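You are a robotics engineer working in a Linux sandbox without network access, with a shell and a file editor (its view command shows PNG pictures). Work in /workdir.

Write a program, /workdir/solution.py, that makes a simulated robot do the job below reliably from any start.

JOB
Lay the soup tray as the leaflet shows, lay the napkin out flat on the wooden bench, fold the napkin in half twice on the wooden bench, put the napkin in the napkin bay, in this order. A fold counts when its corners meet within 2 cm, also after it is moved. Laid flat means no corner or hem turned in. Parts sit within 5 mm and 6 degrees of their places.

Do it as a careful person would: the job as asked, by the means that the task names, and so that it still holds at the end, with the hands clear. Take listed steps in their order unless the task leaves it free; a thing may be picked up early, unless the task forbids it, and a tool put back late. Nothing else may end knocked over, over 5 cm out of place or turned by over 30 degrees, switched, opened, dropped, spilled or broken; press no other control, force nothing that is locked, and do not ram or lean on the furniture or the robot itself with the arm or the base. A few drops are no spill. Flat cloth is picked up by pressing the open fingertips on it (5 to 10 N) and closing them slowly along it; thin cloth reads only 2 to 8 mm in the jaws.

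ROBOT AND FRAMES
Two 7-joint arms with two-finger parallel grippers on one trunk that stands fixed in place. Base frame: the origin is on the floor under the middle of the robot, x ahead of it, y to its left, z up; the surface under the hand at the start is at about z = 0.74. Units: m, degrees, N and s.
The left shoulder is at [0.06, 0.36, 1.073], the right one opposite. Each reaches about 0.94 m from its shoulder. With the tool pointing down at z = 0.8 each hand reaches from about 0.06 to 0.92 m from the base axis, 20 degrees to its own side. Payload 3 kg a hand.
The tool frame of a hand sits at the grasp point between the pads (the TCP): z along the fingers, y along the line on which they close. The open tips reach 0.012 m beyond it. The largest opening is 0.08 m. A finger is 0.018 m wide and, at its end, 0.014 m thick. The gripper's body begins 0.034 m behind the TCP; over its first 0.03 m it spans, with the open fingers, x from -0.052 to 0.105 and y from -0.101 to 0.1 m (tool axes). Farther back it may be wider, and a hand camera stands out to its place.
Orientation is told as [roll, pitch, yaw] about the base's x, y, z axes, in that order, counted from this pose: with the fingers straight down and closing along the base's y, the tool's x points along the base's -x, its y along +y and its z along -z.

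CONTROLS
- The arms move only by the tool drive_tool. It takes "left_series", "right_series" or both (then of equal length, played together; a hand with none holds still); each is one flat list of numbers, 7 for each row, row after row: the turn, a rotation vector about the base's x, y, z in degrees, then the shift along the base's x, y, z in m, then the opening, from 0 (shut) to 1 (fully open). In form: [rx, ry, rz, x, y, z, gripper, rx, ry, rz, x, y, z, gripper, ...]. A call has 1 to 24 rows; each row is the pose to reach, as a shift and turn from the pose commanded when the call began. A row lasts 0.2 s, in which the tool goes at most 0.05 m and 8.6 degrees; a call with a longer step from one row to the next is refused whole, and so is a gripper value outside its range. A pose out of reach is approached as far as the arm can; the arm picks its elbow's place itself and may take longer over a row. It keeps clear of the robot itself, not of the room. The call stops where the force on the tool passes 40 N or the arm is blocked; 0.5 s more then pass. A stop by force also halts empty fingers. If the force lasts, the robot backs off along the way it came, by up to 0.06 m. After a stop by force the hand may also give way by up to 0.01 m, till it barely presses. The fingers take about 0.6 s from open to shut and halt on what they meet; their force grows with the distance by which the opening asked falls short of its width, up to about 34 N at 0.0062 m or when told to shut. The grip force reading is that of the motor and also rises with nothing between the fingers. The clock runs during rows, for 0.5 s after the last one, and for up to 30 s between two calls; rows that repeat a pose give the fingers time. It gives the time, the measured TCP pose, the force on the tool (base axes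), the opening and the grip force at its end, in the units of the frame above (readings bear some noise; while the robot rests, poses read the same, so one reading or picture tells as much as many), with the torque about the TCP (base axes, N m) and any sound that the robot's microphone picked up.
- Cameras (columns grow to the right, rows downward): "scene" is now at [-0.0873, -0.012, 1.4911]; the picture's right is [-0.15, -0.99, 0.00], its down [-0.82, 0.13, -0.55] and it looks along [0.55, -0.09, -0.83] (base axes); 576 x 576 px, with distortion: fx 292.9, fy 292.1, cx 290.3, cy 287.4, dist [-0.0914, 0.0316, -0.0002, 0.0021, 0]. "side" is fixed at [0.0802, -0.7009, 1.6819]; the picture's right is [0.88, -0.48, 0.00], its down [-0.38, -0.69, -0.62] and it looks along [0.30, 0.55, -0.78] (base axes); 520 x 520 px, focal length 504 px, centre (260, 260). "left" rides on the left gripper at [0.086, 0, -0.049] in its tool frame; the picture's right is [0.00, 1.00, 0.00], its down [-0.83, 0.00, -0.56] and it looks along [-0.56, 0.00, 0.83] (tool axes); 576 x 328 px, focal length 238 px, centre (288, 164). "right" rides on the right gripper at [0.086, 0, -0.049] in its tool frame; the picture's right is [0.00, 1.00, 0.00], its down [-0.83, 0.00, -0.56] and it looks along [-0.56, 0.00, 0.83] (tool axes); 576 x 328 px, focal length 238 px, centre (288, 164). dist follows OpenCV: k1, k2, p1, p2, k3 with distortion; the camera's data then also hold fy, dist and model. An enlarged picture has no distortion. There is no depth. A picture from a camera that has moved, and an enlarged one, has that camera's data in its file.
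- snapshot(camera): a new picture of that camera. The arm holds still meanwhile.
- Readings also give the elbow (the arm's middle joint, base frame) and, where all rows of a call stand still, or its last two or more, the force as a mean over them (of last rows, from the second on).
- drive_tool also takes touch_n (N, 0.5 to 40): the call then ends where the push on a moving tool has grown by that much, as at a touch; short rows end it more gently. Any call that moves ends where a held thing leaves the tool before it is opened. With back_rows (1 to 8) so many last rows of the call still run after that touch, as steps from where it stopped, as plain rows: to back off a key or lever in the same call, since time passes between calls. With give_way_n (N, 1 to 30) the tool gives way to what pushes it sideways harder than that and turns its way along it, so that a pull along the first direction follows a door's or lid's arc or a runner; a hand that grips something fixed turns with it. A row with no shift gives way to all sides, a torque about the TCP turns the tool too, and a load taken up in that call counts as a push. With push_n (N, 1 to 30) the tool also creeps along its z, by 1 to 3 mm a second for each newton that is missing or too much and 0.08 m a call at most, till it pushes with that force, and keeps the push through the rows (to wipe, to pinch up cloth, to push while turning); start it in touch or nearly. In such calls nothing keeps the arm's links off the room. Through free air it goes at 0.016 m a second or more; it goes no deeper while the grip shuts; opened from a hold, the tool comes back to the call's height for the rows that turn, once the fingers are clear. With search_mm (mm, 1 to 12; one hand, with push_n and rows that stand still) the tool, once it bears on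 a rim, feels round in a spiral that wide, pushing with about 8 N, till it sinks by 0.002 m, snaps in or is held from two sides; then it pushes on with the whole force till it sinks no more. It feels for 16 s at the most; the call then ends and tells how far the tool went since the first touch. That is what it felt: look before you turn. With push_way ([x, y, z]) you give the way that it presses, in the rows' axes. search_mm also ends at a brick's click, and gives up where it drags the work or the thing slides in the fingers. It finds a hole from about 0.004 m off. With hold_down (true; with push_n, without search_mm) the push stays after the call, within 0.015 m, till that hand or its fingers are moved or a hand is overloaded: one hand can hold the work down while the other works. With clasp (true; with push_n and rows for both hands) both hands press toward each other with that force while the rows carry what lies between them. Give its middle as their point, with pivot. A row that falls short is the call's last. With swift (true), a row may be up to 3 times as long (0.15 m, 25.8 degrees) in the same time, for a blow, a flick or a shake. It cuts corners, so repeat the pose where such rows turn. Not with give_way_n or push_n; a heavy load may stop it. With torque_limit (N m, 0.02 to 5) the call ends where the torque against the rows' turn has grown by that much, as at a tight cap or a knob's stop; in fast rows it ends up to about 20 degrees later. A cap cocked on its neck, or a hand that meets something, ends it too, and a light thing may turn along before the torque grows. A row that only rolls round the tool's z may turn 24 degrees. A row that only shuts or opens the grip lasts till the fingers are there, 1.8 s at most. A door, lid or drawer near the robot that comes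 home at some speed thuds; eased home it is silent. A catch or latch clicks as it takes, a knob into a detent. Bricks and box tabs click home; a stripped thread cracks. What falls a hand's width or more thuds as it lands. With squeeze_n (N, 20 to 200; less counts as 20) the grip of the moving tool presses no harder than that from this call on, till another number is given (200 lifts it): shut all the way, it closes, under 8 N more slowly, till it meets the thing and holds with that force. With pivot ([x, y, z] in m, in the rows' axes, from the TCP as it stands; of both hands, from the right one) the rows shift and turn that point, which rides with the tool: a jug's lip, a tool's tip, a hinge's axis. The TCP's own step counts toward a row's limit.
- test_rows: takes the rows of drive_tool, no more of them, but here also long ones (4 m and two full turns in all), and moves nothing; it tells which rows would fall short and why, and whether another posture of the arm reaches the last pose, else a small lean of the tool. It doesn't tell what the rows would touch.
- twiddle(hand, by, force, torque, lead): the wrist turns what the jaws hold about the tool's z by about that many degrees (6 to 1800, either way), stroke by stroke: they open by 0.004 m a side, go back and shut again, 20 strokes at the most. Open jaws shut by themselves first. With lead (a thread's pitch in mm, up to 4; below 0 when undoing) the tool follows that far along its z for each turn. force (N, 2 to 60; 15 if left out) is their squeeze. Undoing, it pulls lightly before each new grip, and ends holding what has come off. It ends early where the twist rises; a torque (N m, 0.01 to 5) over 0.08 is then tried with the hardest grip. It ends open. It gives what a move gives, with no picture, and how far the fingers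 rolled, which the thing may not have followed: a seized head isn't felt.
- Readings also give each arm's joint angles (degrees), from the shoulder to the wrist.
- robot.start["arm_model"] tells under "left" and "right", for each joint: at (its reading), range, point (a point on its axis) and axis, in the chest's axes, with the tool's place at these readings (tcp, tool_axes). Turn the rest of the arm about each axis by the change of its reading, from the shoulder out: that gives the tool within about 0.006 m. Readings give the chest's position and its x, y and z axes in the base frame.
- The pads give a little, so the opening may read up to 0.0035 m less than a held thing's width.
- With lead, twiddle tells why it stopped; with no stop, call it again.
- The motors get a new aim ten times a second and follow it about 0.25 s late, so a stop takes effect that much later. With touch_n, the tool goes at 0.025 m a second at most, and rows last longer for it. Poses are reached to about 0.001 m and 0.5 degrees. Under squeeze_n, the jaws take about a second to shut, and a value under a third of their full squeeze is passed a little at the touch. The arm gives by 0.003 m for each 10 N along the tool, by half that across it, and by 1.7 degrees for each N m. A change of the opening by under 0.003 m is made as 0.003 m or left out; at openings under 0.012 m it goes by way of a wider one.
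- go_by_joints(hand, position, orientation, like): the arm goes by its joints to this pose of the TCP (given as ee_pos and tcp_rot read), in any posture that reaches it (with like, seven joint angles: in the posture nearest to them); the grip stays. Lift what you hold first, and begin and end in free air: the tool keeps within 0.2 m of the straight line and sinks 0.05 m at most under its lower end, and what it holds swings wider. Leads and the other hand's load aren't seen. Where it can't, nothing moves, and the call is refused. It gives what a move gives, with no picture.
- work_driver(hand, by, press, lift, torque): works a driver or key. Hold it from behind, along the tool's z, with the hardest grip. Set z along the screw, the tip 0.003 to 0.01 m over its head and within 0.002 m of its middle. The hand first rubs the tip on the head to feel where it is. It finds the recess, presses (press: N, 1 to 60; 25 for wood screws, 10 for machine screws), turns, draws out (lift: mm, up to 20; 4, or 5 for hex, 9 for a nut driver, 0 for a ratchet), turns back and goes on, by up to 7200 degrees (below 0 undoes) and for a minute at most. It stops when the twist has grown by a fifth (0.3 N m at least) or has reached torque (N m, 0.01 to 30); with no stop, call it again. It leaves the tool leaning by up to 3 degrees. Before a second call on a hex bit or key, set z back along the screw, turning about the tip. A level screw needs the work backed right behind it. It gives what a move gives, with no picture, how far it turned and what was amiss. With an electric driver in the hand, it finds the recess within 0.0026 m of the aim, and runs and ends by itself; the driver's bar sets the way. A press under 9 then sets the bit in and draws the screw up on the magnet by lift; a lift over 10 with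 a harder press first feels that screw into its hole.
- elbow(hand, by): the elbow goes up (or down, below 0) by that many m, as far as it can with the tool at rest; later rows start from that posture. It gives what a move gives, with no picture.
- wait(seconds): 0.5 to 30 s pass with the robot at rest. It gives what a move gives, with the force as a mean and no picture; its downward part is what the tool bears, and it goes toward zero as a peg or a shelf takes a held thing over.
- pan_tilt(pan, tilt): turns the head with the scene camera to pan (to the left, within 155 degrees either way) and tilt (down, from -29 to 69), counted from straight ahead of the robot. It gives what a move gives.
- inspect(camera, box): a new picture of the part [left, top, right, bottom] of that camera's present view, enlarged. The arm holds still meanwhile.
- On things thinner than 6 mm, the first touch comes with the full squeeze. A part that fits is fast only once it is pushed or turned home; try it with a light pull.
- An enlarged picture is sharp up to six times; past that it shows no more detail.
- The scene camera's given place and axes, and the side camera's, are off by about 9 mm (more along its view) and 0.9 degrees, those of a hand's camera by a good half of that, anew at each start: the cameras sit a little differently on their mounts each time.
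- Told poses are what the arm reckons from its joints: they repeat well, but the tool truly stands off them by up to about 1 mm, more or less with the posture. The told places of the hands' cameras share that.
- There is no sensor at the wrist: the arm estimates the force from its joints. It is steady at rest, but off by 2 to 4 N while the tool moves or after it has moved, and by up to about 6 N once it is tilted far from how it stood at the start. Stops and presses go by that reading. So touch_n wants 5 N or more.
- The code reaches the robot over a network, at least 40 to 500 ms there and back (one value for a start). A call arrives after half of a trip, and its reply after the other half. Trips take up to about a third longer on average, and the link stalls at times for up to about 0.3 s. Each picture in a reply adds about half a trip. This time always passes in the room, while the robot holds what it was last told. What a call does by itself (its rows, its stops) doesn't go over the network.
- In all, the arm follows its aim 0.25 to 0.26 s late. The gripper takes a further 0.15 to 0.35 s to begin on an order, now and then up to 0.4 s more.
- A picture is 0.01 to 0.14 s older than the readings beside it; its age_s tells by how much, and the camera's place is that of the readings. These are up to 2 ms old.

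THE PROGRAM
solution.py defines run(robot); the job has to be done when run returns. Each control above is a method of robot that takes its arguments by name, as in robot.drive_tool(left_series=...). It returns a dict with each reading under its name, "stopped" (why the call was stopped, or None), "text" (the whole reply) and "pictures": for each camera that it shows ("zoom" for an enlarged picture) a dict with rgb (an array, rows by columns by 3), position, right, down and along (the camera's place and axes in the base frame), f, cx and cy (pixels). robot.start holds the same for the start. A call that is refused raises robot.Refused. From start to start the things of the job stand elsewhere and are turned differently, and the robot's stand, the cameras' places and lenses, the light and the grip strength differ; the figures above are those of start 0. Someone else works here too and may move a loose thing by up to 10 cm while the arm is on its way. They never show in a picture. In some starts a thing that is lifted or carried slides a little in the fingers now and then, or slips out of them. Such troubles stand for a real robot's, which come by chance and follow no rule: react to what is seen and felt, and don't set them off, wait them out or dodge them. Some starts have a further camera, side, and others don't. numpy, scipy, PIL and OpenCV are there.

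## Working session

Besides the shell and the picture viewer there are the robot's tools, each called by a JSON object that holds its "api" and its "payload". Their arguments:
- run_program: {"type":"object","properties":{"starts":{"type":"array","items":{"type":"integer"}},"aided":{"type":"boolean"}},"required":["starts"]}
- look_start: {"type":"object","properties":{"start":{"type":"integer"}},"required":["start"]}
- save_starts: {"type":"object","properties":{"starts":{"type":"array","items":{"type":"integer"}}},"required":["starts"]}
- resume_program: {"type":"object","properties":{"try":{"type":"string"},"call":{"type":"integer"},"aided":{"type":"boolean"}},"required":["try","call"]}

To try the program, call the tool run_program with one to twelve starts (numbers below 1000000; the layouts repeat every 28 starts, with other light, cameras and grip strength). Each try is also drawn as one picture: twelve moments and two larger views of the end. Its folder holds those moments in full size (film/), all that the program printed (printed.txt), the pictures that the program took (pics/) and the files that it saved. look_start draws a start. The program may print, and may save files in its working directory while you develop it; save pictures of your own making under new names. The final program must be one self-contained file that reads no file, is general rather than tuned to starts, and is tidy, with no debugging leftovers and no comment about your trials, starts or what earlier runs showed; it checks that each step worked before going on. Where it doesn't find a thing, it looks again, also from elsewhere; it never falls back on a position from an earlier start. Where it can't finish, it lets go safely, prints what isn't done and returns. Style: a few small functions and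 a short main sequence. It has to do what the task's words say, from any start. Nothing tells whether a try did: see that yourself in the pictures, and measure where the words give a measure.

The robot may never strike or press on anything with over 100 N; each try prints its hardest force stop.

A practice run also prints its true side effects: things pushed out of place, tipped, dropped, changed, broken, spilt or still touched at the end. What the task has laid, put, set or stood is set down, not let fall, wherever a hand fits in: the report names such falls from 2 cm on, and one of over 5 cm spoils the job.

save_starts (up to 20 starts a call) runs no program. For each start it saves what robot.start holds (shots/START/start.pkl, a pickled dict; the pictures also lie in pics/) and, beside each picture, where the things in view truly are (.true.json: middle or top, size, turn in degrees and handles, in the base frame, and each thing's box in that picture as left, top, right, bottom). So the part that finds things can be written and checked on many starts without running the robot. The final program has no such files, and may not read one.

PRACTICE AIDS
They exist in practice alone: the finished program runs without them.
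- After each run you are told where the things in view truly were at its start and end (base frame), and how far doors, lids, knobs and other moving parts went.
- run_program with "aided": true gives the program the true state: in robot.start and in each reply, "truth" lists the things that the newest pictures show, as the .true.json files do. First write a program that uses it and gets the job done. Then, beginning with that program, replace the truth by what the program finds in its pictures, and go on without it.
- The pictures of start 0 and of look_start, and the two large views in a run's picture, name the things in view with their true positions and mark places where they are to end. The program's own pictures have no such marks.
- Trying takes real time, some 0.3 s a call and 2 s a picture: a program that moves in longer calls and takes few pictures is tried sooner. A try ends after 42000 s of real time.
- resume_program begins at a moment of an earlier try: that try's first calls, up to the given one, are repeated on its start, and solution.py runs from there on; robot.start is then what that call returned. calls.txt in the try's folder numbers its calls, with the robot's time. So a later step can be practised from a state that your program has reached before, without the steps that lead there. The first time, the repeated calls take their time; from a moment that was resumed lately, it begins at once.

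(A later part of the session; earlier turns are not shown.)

```bash
cd /workdir; wc -l part/*.py; cat part/80_holding.py
```

```text
    69 part/10_basics.py
    98 part/20_views.py
   164 part/25_arms.py
   126 part/30_tray.py
    93 part/40_ware.py
   162 part/45_find.py
   238 part/50_bench.py
   228 part/60_laying.py
   125 part/70_napkin.py
   273 part/80_holding.py
   215 part/82_spreading.py
   200 part/85_folding.py
    39 part/90_main.py
  2030 total


# ---------------------------------------------------------------- handling the napkin

# The fingers, opened by GAPE, gather a pleat that is PLEAT wide, FOOT from the hem and INSET from the corner.
GAPE, PLEAT, FOOT, INSET = 0.046, 0.038, 0.019, 0.011
PUSH, FIRM_PUSH = 9, 16
DROP = SIDE - PLEAT - FOOT
HANG = DROP + 0.035
# A lay by two hands: how far the hands are out from its end, how high, and how far they lean.
# It begins SWEEP behind, so that the lower hem is brushed along the bench.
SWEEP = DROP + 0.06
SLOPE = [(0.015 - SWEEP, DROP - 0.005, 0)] + [(-0.015 - 1.05 * (z - 0.02), z, 0) for z in np.linspace(DROP - 0.02, 0.05, 4)]
LANDING = [(-0.008, 0.032, -20), (0, 0.022, -20), (0, 0.011, -20), (0, 0.007, 5)]
STANDBY = (np.array([0.38, -0.18, 1.03]), tool(60))


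def fingertips(xy, z, rotation, way=0, tilt=0):
    """The pose with the fingertips z above this place of the bench and the hand leant by tilt towards way."""
    rotation = turn(at(towards(way + 90), 0), tilt) @ rotation
    return at(xy, BENCH + z) - 0.012 * rotation[:, 2], rotation


class Hold:
    """Both hands at a hem, half a span from its middle. line runs from right to left hand, way out over the hem."""

    def __init__(self, middle, line, side, half):
        self.middle, self.line, self.side, self.half, self.way = np.asarray(middle), line, side, half, line + 90 * side
        self.ends = dict(zip(HANDS, middle + half * np.outer([1, -1], towards(line))))

    @classmethod
    def between(cls, a, b, inset=0.0):
        """The hold on the hem from a to b that has the cloth on its left."""
        line = (heading(b - a) + 22) % 180 - 22
        return cls((a + b) / 2, line, -np.sign(towards(line) @ (b - a)), distance(a, b) / 2 - inset)

    def to(self, middle, line):
        return Hold(middle, line, self.side, self.half)

    def within(self, hem, shift):
        """This hold on that wider one: at its right end (shift -1), in its middle (0) or at its left end (1)."""
        return self.to(hem.middle + shift * (hem.half - self.half) * towards(hem.line), hem.line)

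    def wider(self, by):
        return Hold(self.middle, self.line, self.side, self.half + by)

    def corners(self):
        return dict(zip(HANDS, self.middle + (self.half + INSET) * np.outer([1, -1], towards(self.line))))

    def poses(self, out=0.0, z=0.0, tilt=0, opening=0.0):
        """The inner fingers behind the pleat, or so far out from there. The hands lean apart for room and reach."""
        poses = {}
        for hand, outward in zip(HANDS, (self.line, self.line + 180)):
            xy = self.ends[hand] + (out + opening / 2 - PLEAT - FOOT) * towards(self.way)
            wrist = xy + 0.207 * np.sin(np.radians(max(tilt, 0))) * towards(self.way)
            lean = max(15 * ramp(self.half, 0.11, 0.06), 20 * ramp(distance(wrist, SHOULDER[hand]), 0.765, 0.83),
                       22 * ramp(self.half, 0.125, 0.09) * ramp(self.line, 85, 60) * (z > 0.085))
            pose = fingertips(xy - 0.009 * min(lean / 10, 1) * towards(outward), z + 0.009 * np.sin(np.radians(lean)),
                              tool(outward + 180, -lean), self.way, tilt)
            poses[hand] = eased(hand, *pose) if z > 0.05 else pose
        return poses

    def astride(self, z, tilt=0):
        """The open fingers over the place of the pleat."""
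        return self.poses((PLEAT - GAPE) / 2, z, tilt, GAPE)

    def __str__(self):  # DEV
        return _fmt((self.middle, float(self.line), int(self.side), self.half))  # DEV


def awkwardness(relief, poses):
    """The cost of these poses by room, by reach, and by how near the right hand is to the left shoulder."""
    cost = 0
    for hand, (position, rotation) in poses.items():
        strained = strain(hand, position, rotation)
        cost += relief.crowding(hand_points(GAPE) @ rotation.T + position) + 1.5 * strained ** 2 + 40 * max(strained - 0.9, 0)
    return cost + (150 * max(0.34 - off_left_shoulder(*poses["right"]), 0) if "right" in poses else 0)


def off_left_shoulder(position, rotation):
    return min(distance(position - back * rotation[:, 2], SHOULDER["left"]) for back in (0, 0.207))


def effort(relief, poses):
    """The cost of pressing in these poses; near its shoulder the left arm judders when it presses on cloth."""
    return awkwardness(relief, poses) + (200 * max(0.475 - off_left_shoulder(*poses["left"]), 0) if "left" in poses else 0)


def crossing(hold, out=0.0):
    """The cost of the right arm's coming near the left one, with the hands so far out from this hold."""
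    x, y = hold.middle + (out - PLEAT - FOOT) * towards(hold.way)
    excess = [(y - 0.26 - 0.0042 * hold.line) / 0.025, (x - 0.56 - 0.006 * hold.line) / 0.03, (20 - hold.line) / 20, (hold.line - 120) / 20]
    return np.sum(np.maximum(excess, 0) ** 2)


def hold_effort(relief, hold):
    return effort(relief, hold.astride(0.008)) + crossing(hold)


def hang_effort(hold, out):
    """The cost of holding the napkin up so far out from this hold."""
    poses = hold.poses(out, HANG)
    stretched, (x, y, _) = max(stretch(hand, *pose) for hand, pose in poses.items()), poses["right"][0]
    return 40 * max(stretched - 0.75, 0) + crossing(hold, out) / 2 + 500 * (max(0.26 - x, 0) + max(y - 0.39, 0))


def is_free(bench, relief, points, margin):
    """Whether all these places are on the bare bench."""
    on_bench = (points[:, 0] > bench.front + margin) & (points[:, 1] < bench.left - margin)
    return on_bench.all() and relief.grown[(-1, *cells(points))].max() < BENCH + 0.005


def creases(corners):
    """The holds that pinch the flat napkin up along one of its two middle lines, to be drawn out to either side."""
    middles = (corners + np.roll(corners, -1, 0)) / 2
    holds = [Hold.between(middles[k], middles[k - 2], INSET) for k in range(4)]
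    return [hold.to(hold.middle + (FOOT + PLEAT / 2) * towards(hold.way), hold.line) for hold in holds]


def survey(bench, pitch=0.025):
    """The places where the napkin can be spread: for each, by the way that a hem faces, its cost, its hold and the cost of halving it."""
    relief, squares = bench.relief(), []
    points = box((-0.155, -0.155, 0), (0.155, 0.155, 0), 0.03)
    for x, y, slope in itertools.product(np.arange(0.18, 0.4, pitch), np.arange(0.17, 0.46, pitch), range(0, 90, 10)):
        middle = np.array([bench.front + x, bench.left - y])
        if is_free(bench, relief, on_tray([*middle, slope], points), 0.015):
            corners = middle + SIDE / 2 ** 0.5 * towards(slope - 45 + np.arange(0, 360, 90)).T
            hems = [Hold.between(corners[k], corners[k - 3], INSET) for k in range(4)]
            halving = [hold_effort(relief, hold) for hold in creases(corners)[:2]]
            squares.append({slope + 90 * k: (hold_effort(relief, hem), hem, halving[k % 2]) for k, hem in enumerate(hems)})
    return squares if len(squares) > 120 or pitch < 0.015 else survey(bench, pitch / 2)


def holding(arms):
    return [hand for hand in HANDS if 0.0006 < arms.width(hand) < 0.012 and arms.opening[hand] == 0]


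def hover(bench, poses, opening):
    """Bring the hands to these poses from above, one after the other and each in its natural posture."""
    arms, middle = bench.arms, np.mean([position for position, _ in poses.values()], axis=0)
    for hand, (position, rotation) in poses.items():
        above = eased(hand, at(position + 0.05 * unit(position - middle), BENCH + 0.17), rotation)
        bench.travel(hand, *above, opening)
        arms.repose(hand, *above)
    lower = {hand: (at(position, max(position[2], BENCH + 0.06)), rotation) for hand, (position, rotation) in poses.items()}
    require(not arms.go(lower, poses, hold=1), "the hands cannot get to the napkin")


def press(arms, hands):
    """Let the fingertips sink from just above the cloth till they bear on it."""
    for rows, push in ((5, 7), (3, PUSH), (3, PUSH), (3, PUSH), (3, PUSH)):
        before = [arms.pose(hand)[0][2] for hand in hands]
        require(not arms.go({hand: () for hand in hands}, rows=rows, push_n=push), "the fingers met something hard")
        if push == PUSH and all(z - arms.pose(hand)[0][2] < 0.0015 or arms.state[hand + "_contact_force"][2] > 7 for z, hand in zip(before, hands)):
            break
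    require(all(arms.pose(hand)[0][2] < BENCH + 0.037 for hand in hands), "something hard lies under the napkin")


def work_fingers(arms, hands, opening, outward, push=PUSH):
    """Open or close the fingers slowly while they press; with outward, only the finger on that side moves."""
    goal = {}
    for hand in hands:
        position, rotation = arms.pose(hand)
        goal[hand] = position + (opening - arms.opening[hand]) / 2 * (rotation[:2, 1] @ outward) * rotation[:, 1], None, opening
    arms.go(goal, rows=10, hold=2 * (opening > 0.012), push_n=push)


def pinch(arms, hands, outward):
    """Press the open fingertips on the cloth, close them slowly along it and grip what they have gathered."""
    press(arms, hands)
    work_fingers(arms, hands, 0.008, outward)
    arms.go({hand: (arms.pose(hand)[0] + 0.001 * UP, None, 0.0) for hand in hands}, hold=2)
    if any(arms.state[hand + "_grip_force"] < 15 for hand in hands):
        arms.go({hand: (arms.pose(hand)[0] + 0.002 * UP,) for hand in hands}, hold=3)
    if weak := [hand for hand in holding(arms) if arms.state[hand + "_grip_force"] < 8]:
        arms.go({hand: (None, None, 0.014) for hand in weak}, hold=1)
        arms.go({hand: (None, None, 0.0) for hand in weak}, hold=4)
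        note("WEAK", weak, [arms.state[hand + "_grip_force"] for hand in weak])  # DEV
    note_cloth(arms, "pinched")  # DEV
    arms.misses = 0 if holding(arms) == list(hands) else arms.misses + 1
    if arms.misses and len(hands) == 2:
        press(arms, hands)
        work_fingers(arms, hands, GAPE, outward)
    require(not arms.misses, "the fingers missed the napkin")


def lower_cloth(bench, hands):
    """Lower the cloth that these hands hold onto the bench, well in from its edges. Returns why that stopped, or None."""
    relief, poses = bench.relief(), {hand: bench.arms.pose(hand) for hand in hands}
    middle = np.mean([position for position, _ in poses.values()], axis=0)
    shift = (middle[2] > BENCH + 0.1) * at(np.clip(middle[:2], (bench.front + 0.2, -1), (1, bench.left - 0.13)) - middle[:2], 0)
    drop = max(-max(relief.rise(hand_points(GAPE) @ r.T + p + shift)[1] for p, r in poses.values()) - 0.006, 0)
    return bench.arms.go(*({hand: (p + shift - z * UP,) for hand, (p, _) in poses.items()} for z in (0, drop)), step=0.03)


def withdraw(bench):
    """Set down any cloth that is still held, open the fingers, and take the hands up and the right one away."""
    arms = bench.arms
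    if holding(arms) and lower_cloth(bench, holding(arms)) and holding(arms) == list(HANDS):
        arms.go({"right": (None, None, 0.03)}, rows=3)
        bench.travel("right", *STANDBY)
        lower_cloth(bench, ["left"])
    if holding(arms):
        arms.go({hand: (None, None, 0.03) for hand in holding(arms)}, rows=3)
    low = {hand: arms.pose(hand) for hand in HANDS if arms.pose(hand)[0][2] < BENCH + 0.12}
    if low:
        arms.go(*({hand: (at(position, BENCH + heights[hand]) - 0.02 * rotation[:, 2],) for hand, (position, rotation) in low.items()}
                  for heights in ({"left": 0.08, "right": 0.08}, {"left": 0.17, "right": 0.11})), rows=2)
    if arms.pose("right")[0][1] > STANDBY[0][1] + 0.02:
        bench.travel("right", *STANDBY)


def aim_at_corners(bench, hold):
    """The hold on the two corners that the hands' cameras show about at those of this one."""
    corners = [Sheet(bench.look(hand), xy, BENCH + 0.001).corner_near(xy, (hold.way, heading(xy - hold.middle)))
               for hand, xy in hold.corners().items()]
    note_corners(hold, corners)  # DEV
    require(all(corner is not None for corner in corners), "the napkin's corners are not where they should be")
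    return Hold((corners[0] + corners[1]) / 2, heading(corners[0] - corners[1]), hold.side, distance(*corners) / 2 - INSET)


def take(arms, hold, outward):
    """Pinch up a pleat with both hands; after a miss, with more weight on one finger or the other."""
    tilt = (0, 0.7, -0.7)[arms.misses % 3]
    require(not arms.go(hold.astride(0.012, tilt), hold=1), "the hands cannot get to the napkin")
    pinch(arms, HANDS, outward)


def carry(arms, hold, end, out, height, tilt=0):
    """Turn the hold till the arms do not cross, lift the napkin to this height, and bring it so far out from this end."""
    way = [hold.poses(z=0.04)]
    if hold.line < (55 if height > 0.2 else 35):
        pivot = hold.ends["right"] + 0.3 * (end.middle - hold.middle)
        way += [hold.to(pivot + hold.half * towards(line), line).poses(z=0.09) for line in np.linspace(hold.line, 60, 4)[1:]]
        hold = hold.to(pivot + hold.half * towards(60), 60)
    start = hold.to(hold.middle - (height - 0.2) * 0.7 * towards(hold.way), hold.line)
    shift = end.middle + out * towards(end.way) - start.middle
    shares = np.linspace(0, 1, int(max(abs(end.line - start.line) / 15, np.linalg.norm(shift) / 0.08)) + 2)
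    way += [end.to(start.middle + s * shift, start.line + s * (end.line - start.line)).poses(0, height, s * tilt) for s in shares]
    if arms.go(*way, step=0.04, hold=2) and holding(arms) == list(HANDS):
        arms.go(way[-1], step=0.04)
    note_cloth(arms, "hang")  # DEV
    if holding(arms) != list(HANDS) or max(distance(arms.pose(hand)[0], way[-1][hand][0]) for hand in HANDS) > 0.025:
        arms.go(start.poses(z=min(arms.pose("left")[0][2] - BENCH, height)), step=0.04)
        raise Unfinished("the napkin could not be carried")


def widest(hold):
    """The hold, as wide as drawing its hem taut can make it."""
    return hold.wider(min(0.03, SIDE / 2 - INSET + 0.008 - hold.half))


def draw_taut(arms, end, out):
    """Move the hands apart till the hem between them is taut. Returns the hold with that span."""
    def span(poses):
        return distance(*(position for position, _ in poses))

    wide = widest(end)
    arms.go(wide.poses(out, HANG), step=0.0015, touch_n=5)
    note("taut", end.half, (span(map(arms.pose, HANDS)) - span(end.poses(out, HANG).values())) / 2, arms.state["stopped"] is not None)  # DEV
    return wide.wider((span(map(arms.pose, HANDS)) - span(wide.poses(out, HANG).values())) / 2 - 0.001)


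def set_down(arms, end):
    """Set the held hem down with its foot outwards, step back with the inner fingers, and draw the pleat flat with the outer ones."""
    stopped, outward = arms.go(*(end.poses(*step) for step in LANDING), step=0.02, hold=1), towards(end.way)
    require(not stopped and holding(arms) == list(HANDS), "the napkin could not be set down")
    press(arms, HANDS)
    work_fingers(arms, HANDS, 0.036, -outward)
    level = {hand: (arms.pose(hand)[0] + at(0.001 * outward, -0.002), rotation) for hand, (_, rotation) in end.poses().items()}
    arms.go(level, rows=3, hold=3, push_n=FIRM_PUSH)
    work_fingers(arms, HANDS, 0.078, outward, FIRM_PUSH)
    note_snap(arms, "opened", end)  # DEV
```

```bash
cd /workdir; cat part/82_spreading.py
```

```text
# ---------------------------------------------------------------- spreading the napkin

def sides_of(corners):
    return np.linalg.norm(np.roll(corners, -1, 0) - corners, axis=1)


def flaws(sheet):
    """The worst flaw of the nearly flat napkin's outline, where 1 is the limit."""
    corners, hems = sheet.corners(90), sheet.hems()
    apart = np.linalg.norm(corners[:, None] - sheet.outline, axis=2)
    tucked = 1 - uniform_filter1d(np.where(apart.min(0) > 0.035, hems, 1), 12, mode="wrap").min()
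    notch = (((np.roll(sheet.outline, 7, 0) + np.roll(sheet.outline, -7, 0)) / 2 - sheet.outline) * -sheet.inward).sum(1).max()
    note("flat?", sheet.share, sides_of(corners), apart.min(1), hems.mean(), tucked, notch)  # DEV
    return max((1.02 - sheet.share) / 0.04, (SIDE - sides_of(corners).min()) / 0.013, apart.min(1).max() / 0.013,
               tucked / 0.55, notch / 0.005, (1 - hems.mean()) / 0.1)


def dog_ears(bench, sheet):
    """Those corners of the nearly flat napkin that enlarged pictures show to be turned in."""
    corners = sheet.corners(90)
    gaps = [sheet.enlarged(bench.arms, xy + 0.025 * unit(corners.mean(0) - xy), 0.075).bluntness(xy) for xy in corners]
    note_ears(corners, gaps)  # DEV
    return [xy for xy, gap in zip(corners, gaps) if gap > 0.009]


def snug(sheet, hold):
    """The hold, moved across its line till each hand is at the edge of the cloth."""
    depths, inward = np.arange(-0.012, 0.03, 0.001), -towards(hold.way)
    left, right = (xy + depths[sheet.sample(sheet.mask, xy + depths[:, None] * inward).argmax()] * inward for xy in hold.ends.values())
    return Hold((left + right) / 2, hold.line + (heading(left - right) - hold.line + 180) % 360 - 180, hold.side, distance(left, right) / 2)


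def choose_hold(bench, sheet, ease, failed, last, ears):
    """The best hold on one hem: wide, at corners, and rather not on the hem that was held last or at a dog-ear.

    Returns it and the ways, counted from its line, that the corners in it face; or None.
    """
    relief, points, count = bench.relief(), sheet.outline.copy(), len(sheet.outline)
    is_tip = np.zeros(count, bool)
    for k, point in sheet.tips().items():
        points[np.arange(k - 2, k + 3) % count], is_tip[np.arange(k - 2, k + 3) % count] = point, True
    first, steps = (index.ravel() for index in np.mgrid[0:count, 36:min(count // 2, 82) + 1])
    final = (first + steps) % count
    a, b = points[first], points[final]
    chords, along = np.linalg.norm(b - a, axis=1), unit(b - a)
    inward = along[:, ::-1] * [-1, 1]
    sums = np.cumsum(np.tile(np.maximum(sheet.hems(), 0.65 * sheet.grain()), 2))
    score = ramp((sums[first + steps - 5] - sums[first + 5]) / (steps - 10), 0.35, 0.9)
    score *= (0.004 * steps < 1.04 * chords) & (chords < 1.03 * SIDE)
    for end, index, way in ((a, first, 1), (b, final, -1)):
        score *= (unit(points[(index + 6 * way) % count] - end) * way * along).sum(1) > 0.93
        for depth in (0.012, PLEAT + FOOT + 0.008):
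            score *= sheet.sample(sheet.mask, end + 0.008 * way * along + depth * inward) > 0
    score *= chords + 0.07 * is_tip[first] * (is_tip[final] | (along @ towards(68) > 0)) + 0.07 * is_tip[final]
    if last is not None:
        score *= np.where(inward @ towards(last.way) < -0.8, 0.55, 1)
    for xy in ears:
        score *= np.where(np.minimum(*np.linalg.norm([a - xy, b - xy], axis=2)) < 0.05, 0.5, 1)
    for hold in failed:
        score *= (np.linalg.norm((a + b) / 2 - hold.middle, axis=1) > 0.025) | (abs(chords / 2 - INSET - hold.half) > 0.02)
    best, seen = (0.035, None), set()
    for k in np.argsort(-score)[:np.count_nonzero(score)]:
        if score[k] > best[0] and (key := (first[k] // 3, final[k] // 3)) not in seen:
            seen.add(key)
            hold = Hold.between(a[k], b[k], INSET)
            value = score[k] * ease[hold.side, hold.half > 0.12] * (1 - hold_effort(relief, hold) / 16)
            if value > best[0] and is_free(bench, relief, np.array([a[k], b[k]]), 0.005):
                best = value, (snug(sheet, hold), [90 + 90 * side * hold.side for side, index in ((-1, first[k]), (1, final[k])) if is_tip[index]])
    note("choice", best[0], best[1] and (str(best[1][0]), best[1][1], hold_effort(relief, best[1][0])), is_tip.sum() // 5)  # DEV
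    return best[1]


def lay_crowding(relief, end):
    """How near the hands come to other things while they draw the napkin out to this end and let go of it."""
    steps = [*SLOPE[2:], (-0.03, 0.04, -10), *LANDING, (0.01, 0.008, 0, FULLY_OPEN)]
    return max(relief.crowding(hand_points(step[3] if step[3:] else 0) @ rotation.T + position)
               for step in steps for position, rotation in end.poses(*step).values())


def plan_lay(relief, squares, hold, corners):
    """The cost and place of the best lay by this hold: one that leaves the hem wanted next, that at a held corner, within reach."""
    options, wide, best = [], hold.half > 0.12, (np.inf, None)
    shifts = [(np.cos(np.radians(corners[0])), 0), (0, 5), (-1, 8)] if len(corners) == 1 else [(0, 0), (-1, 3)]
    for hems in squares:
        for way, (cost, hem, halving) in hems.items():
            folding = min(halving, hems[(way + 90) % 360][2] + 6)
            beside = min(hems[round(hem.line + a) % 360][0] for a in corners or (0, 180))
            later = 0.25 * min(hems[(way + 180) % 360][0], 12) + 0.5 * min(folding, 20) if wide else 0.6 * min(beside, 16)
            for shift, extra in shifts[:1 if wide else 3] if hem.side == hold.side and cost < 25 else ():
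                end = hold.within(hem, shift)
                options.append((hold_effort(relief, end) + hang_effort(end, -SWEEP) + later + extra, (hem, shift)))
    for cost, place in sorted(options, key=lambda option: option[0]):
        if cost < best[0]:
            cost += 2 * max(lay_crowding(relief, end.within(*place)) for end in (hold, widest(hold)))
            best = min(best, (cost, place), key=lambda option: option[0])
    note("ends", [(best[1] and str(hold.within(*best[1])), best[0])])  # DEV
    return best


def ease_of_lays(relief, squares):
    """How well, from 0 to 1, the napkin can be laid by a hem on either side of it, held narrowly or at full width."""
    return {(side, half > 0.12): ramp(plan_lay(relief, squares, Hold((0, 0), 90, side, half), [])[0], 50, 25)
            for side in (-1, 1) for half in (0.09, 0.139)}


def lay_by_two(bench, squares, hold, corners):
    """Lift the napkin by its hem and draw it out on the bench. Returns where that hem lies now."""
    arms, (cost, place) = bench.arms, plan_lay(bench.relief(), squares, hold, corners)
    require(cost < 55, "there is no room on the bench for the napkin")
    if len(corners) == 2 and hold.half > 0.125:
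        hover(bench, hold.wider(-0.025).astride(0.08), GAPE)
        hold = aim_at_corners(bench, hold)
    else:
        hover(bench, hold.astride(0.045), GAPE)
    take(arms, hold, towards(hold.way))
    carry(arms, hold, hold.within(*place), -SWEEP, HANG)
    end = draw_taut(arms, hold.within(*place), -SWEEP).within(*place)
    require(not arms.go(*(end.poses(*step) for step in SLOPE), step=0.035), "the napkin could not be drawn out")
    set_down(arms, end)
    return end


def kite_pose(head, way, back, z):
    """The left hand's pose so far back from where it lays the napkin's head."""
    return fingertips(head - back * towards(way), z, tool(way % 180 - 90))


def plan_kite(bench):
    """The place and the way to which one hand best draws the napkin, so that both can then take a hem beside its head."""
    def cost(kite):
        head, way = kite
        right, left = head - 0.28 * towards(way + np.array([20, -20])).T
        hems = [min(hold_effort(relief, hem), 20) for hem in (Hold.between(right, head, 0.03), Hold.between(head, left, 0.03))]
        at_head, at_tail = (effort(relief, {"left": kite_pose(head, way, back, 0.01)}) for back in (0, 0.33))
        hanging = stretch("left", *eased("left", *kite_pose(head, way, 0.41, 0.41)))
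        return sum(hems) + 2 * at_head + min(at_tail, 20) / 2 + 10 * hanging ** 2 + 6 * (way < 180)

    relief, shape = bench.relief(), np.array([(0.03, 0), (-0.12, 0.06), (-0.12, -0.06), (-0.25, 0.11), (-0.25, -0.11), (-0.33, -0.08), (-0.39, 0)])
    kites = [(np.array([x, bench.left - y]), way) for x in np.arange(0.47, 0.8, 0.03) for y in np.arange(0.05, 0.5, 0.03)
             for way in (*range(30, 101, 10), *range(220, 281, 10))]
    kites = [(head, way) for head, way in kites if is_free(bench, relief, on_tray([*head, way], shape), 0.01)]
    require(kites, "there is no room on the bench for the napkin")
    note("kite", min(kites, key=cost), min(map(cost, kites)))  # DEV
    return min(kites, key=cost)


def choose_pinch(bench, sheet, shunned):
    """The left hand's pose for a pinch at a corner of the cloth, or else at its edge, but on the tray in its middle."""
    def cost(option):
        xy, extra, (position, rotation) = option
        return (effort(relief, {"left": (position - 0.008 * UP, rotation)}) + extra - 10 * distance(xy, sheet.middle)
                + sum(8 * ramp(distance(xy, place), 0.16, 0.04) for place in shunned))

    relief, tips, options = bench.relief(), sheet.tips(), []
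    places = [(sheet.outline[k] + 0.028 * sheet.inward[k], 4 * (k not in tips)) for k in [*tips, *range(0, len(sheet.outline), 6)]]
    if bench.is_on_tray(sheet.middle):
        places = [(sheet.middle + 0.02 * towards(a), 0) for a in range(0, 360, 45)]
    for xy, extra in places:
        if sheet.sample(sheet.mask, xy + 0.012 * towards(np.arange(0, 360, 60)).T).all() and xy[0] > bench.front + 0.03 and xy[1] < bench.left - 0.03:
            z, bearing = 0.016 + 0.008 * bench.is_on_tray(xy), heading(xy - SHOULDER["left"][:2])
            options += [(xy, extra + abs(lean) / 20, fingertips(xy, z, tool(bearing + yaw, lean)))
                        for yaw, lean in ((0, 0), (-60, 0), (-120, 0), (60, 0), (0, -12), (0, -20), (-170, 20), (-170, 30))]
    require(options, "the napkin lies where it cannot be picked up")
    note("by one", min(map(cost, options)), min(options, key=cost)[:2])  # DEV
    return min(options, key=cost)[2]


def lay_by_one(bench, pose, head, way):
    """Lift the napkin with the left hand and draw it out along way, up to the place for its head."""
    arms, length = bench.arms, 0.39
    hover(bench, {"left": pose}, 0.04)
    pinch(arms, ["left"], np.zeros(2))
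    middle = head - length / 2 * towards(way)
    lift = [(pose[0] + (length + 0.03 if bench.is_on_tray(pose[0]) else 0.1) * UP, pose[1]),
            (at(pose[0][:2] + 0.3 * (middle - pose[0][:2]), BENCH + length + 0.05), pose[1])]
    slope = [kite_pose(head, way, z, z) for z in (length + 0.02, 0.3, 0.2, 0.1, 0.008)]
    stopped = arms.go(*({"left": eased("left", *step)} for step in lift + slope[:1]), step=0.04, hold=2)
    require(not stopped and not arms.go(*({"left": eased("left", *step)} for step in slope[1:]), step=0.04), "the napkin could not be carried")
    press(arms, ["left"])
    work_fingers(arms, ["left"], 0.04, np.zeros(2))


def spread(bench, squares, near):
    """Lay the napkin out again and again, each time by a longer stretch of hem, till it lies flat.

    Returns it and the hold on the hem that was laid last, if any.
    """
    (head, way), ease = plan_kite(bench), ease_of_lays(bench.relief(), squares)
    holds, shunned, last, most, stalled = [], [], None, 0, 0
    for tries in range(60):
        sheet = look_at_napkin(bench, near)
        ears = dog_ears(bench, sheet) if sheet.share > 0.95 else []
        if sheet.share > 0.95 and flaws(sheet) < 1 + 0.4 * ramp(tries, 14, 30) and not ears:
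            if min(hold_effort(bench.relief(), hold) for hold in creases(sheet.corners(90))) < 14:
                return sheet, last
        require(_D["sim"] < _D.get("limit", 1e9), "out of practice time")  # DEV
        most, stalled = (sheet.share, 0) if sheet.share > most + 0.05 else (most, stalled + (not holds))
        choice = choose_hold(bench, sheet, ease, holds[:-2], last, ears) if stalled < (10 if sheet.share > 0.8 else 4) else None
        try:
            if choice:
                holds.append(choice[0])
                end = lay_by_two(bench, squares, *choice)
                holds, shunned, last, near = [], [], end, end.middle - SIDE / 2 * towards(end.way)
            else:
                pose = choose_pinch(bench, sheet, shunned)
                shunned.append(pose[0])
                lay_by_one(bench, pose, head, way)
                holds, shunned, last, near, most = [], [head], None, head - 0.16 * towards(way), 0
        except Unfinished as trouble:
            note("TROUBLE", trouble)  # DEV
            near = sheet.middle
        withdraw(bench)
    raise Unfinished("the napkin could not be laid flat")
```

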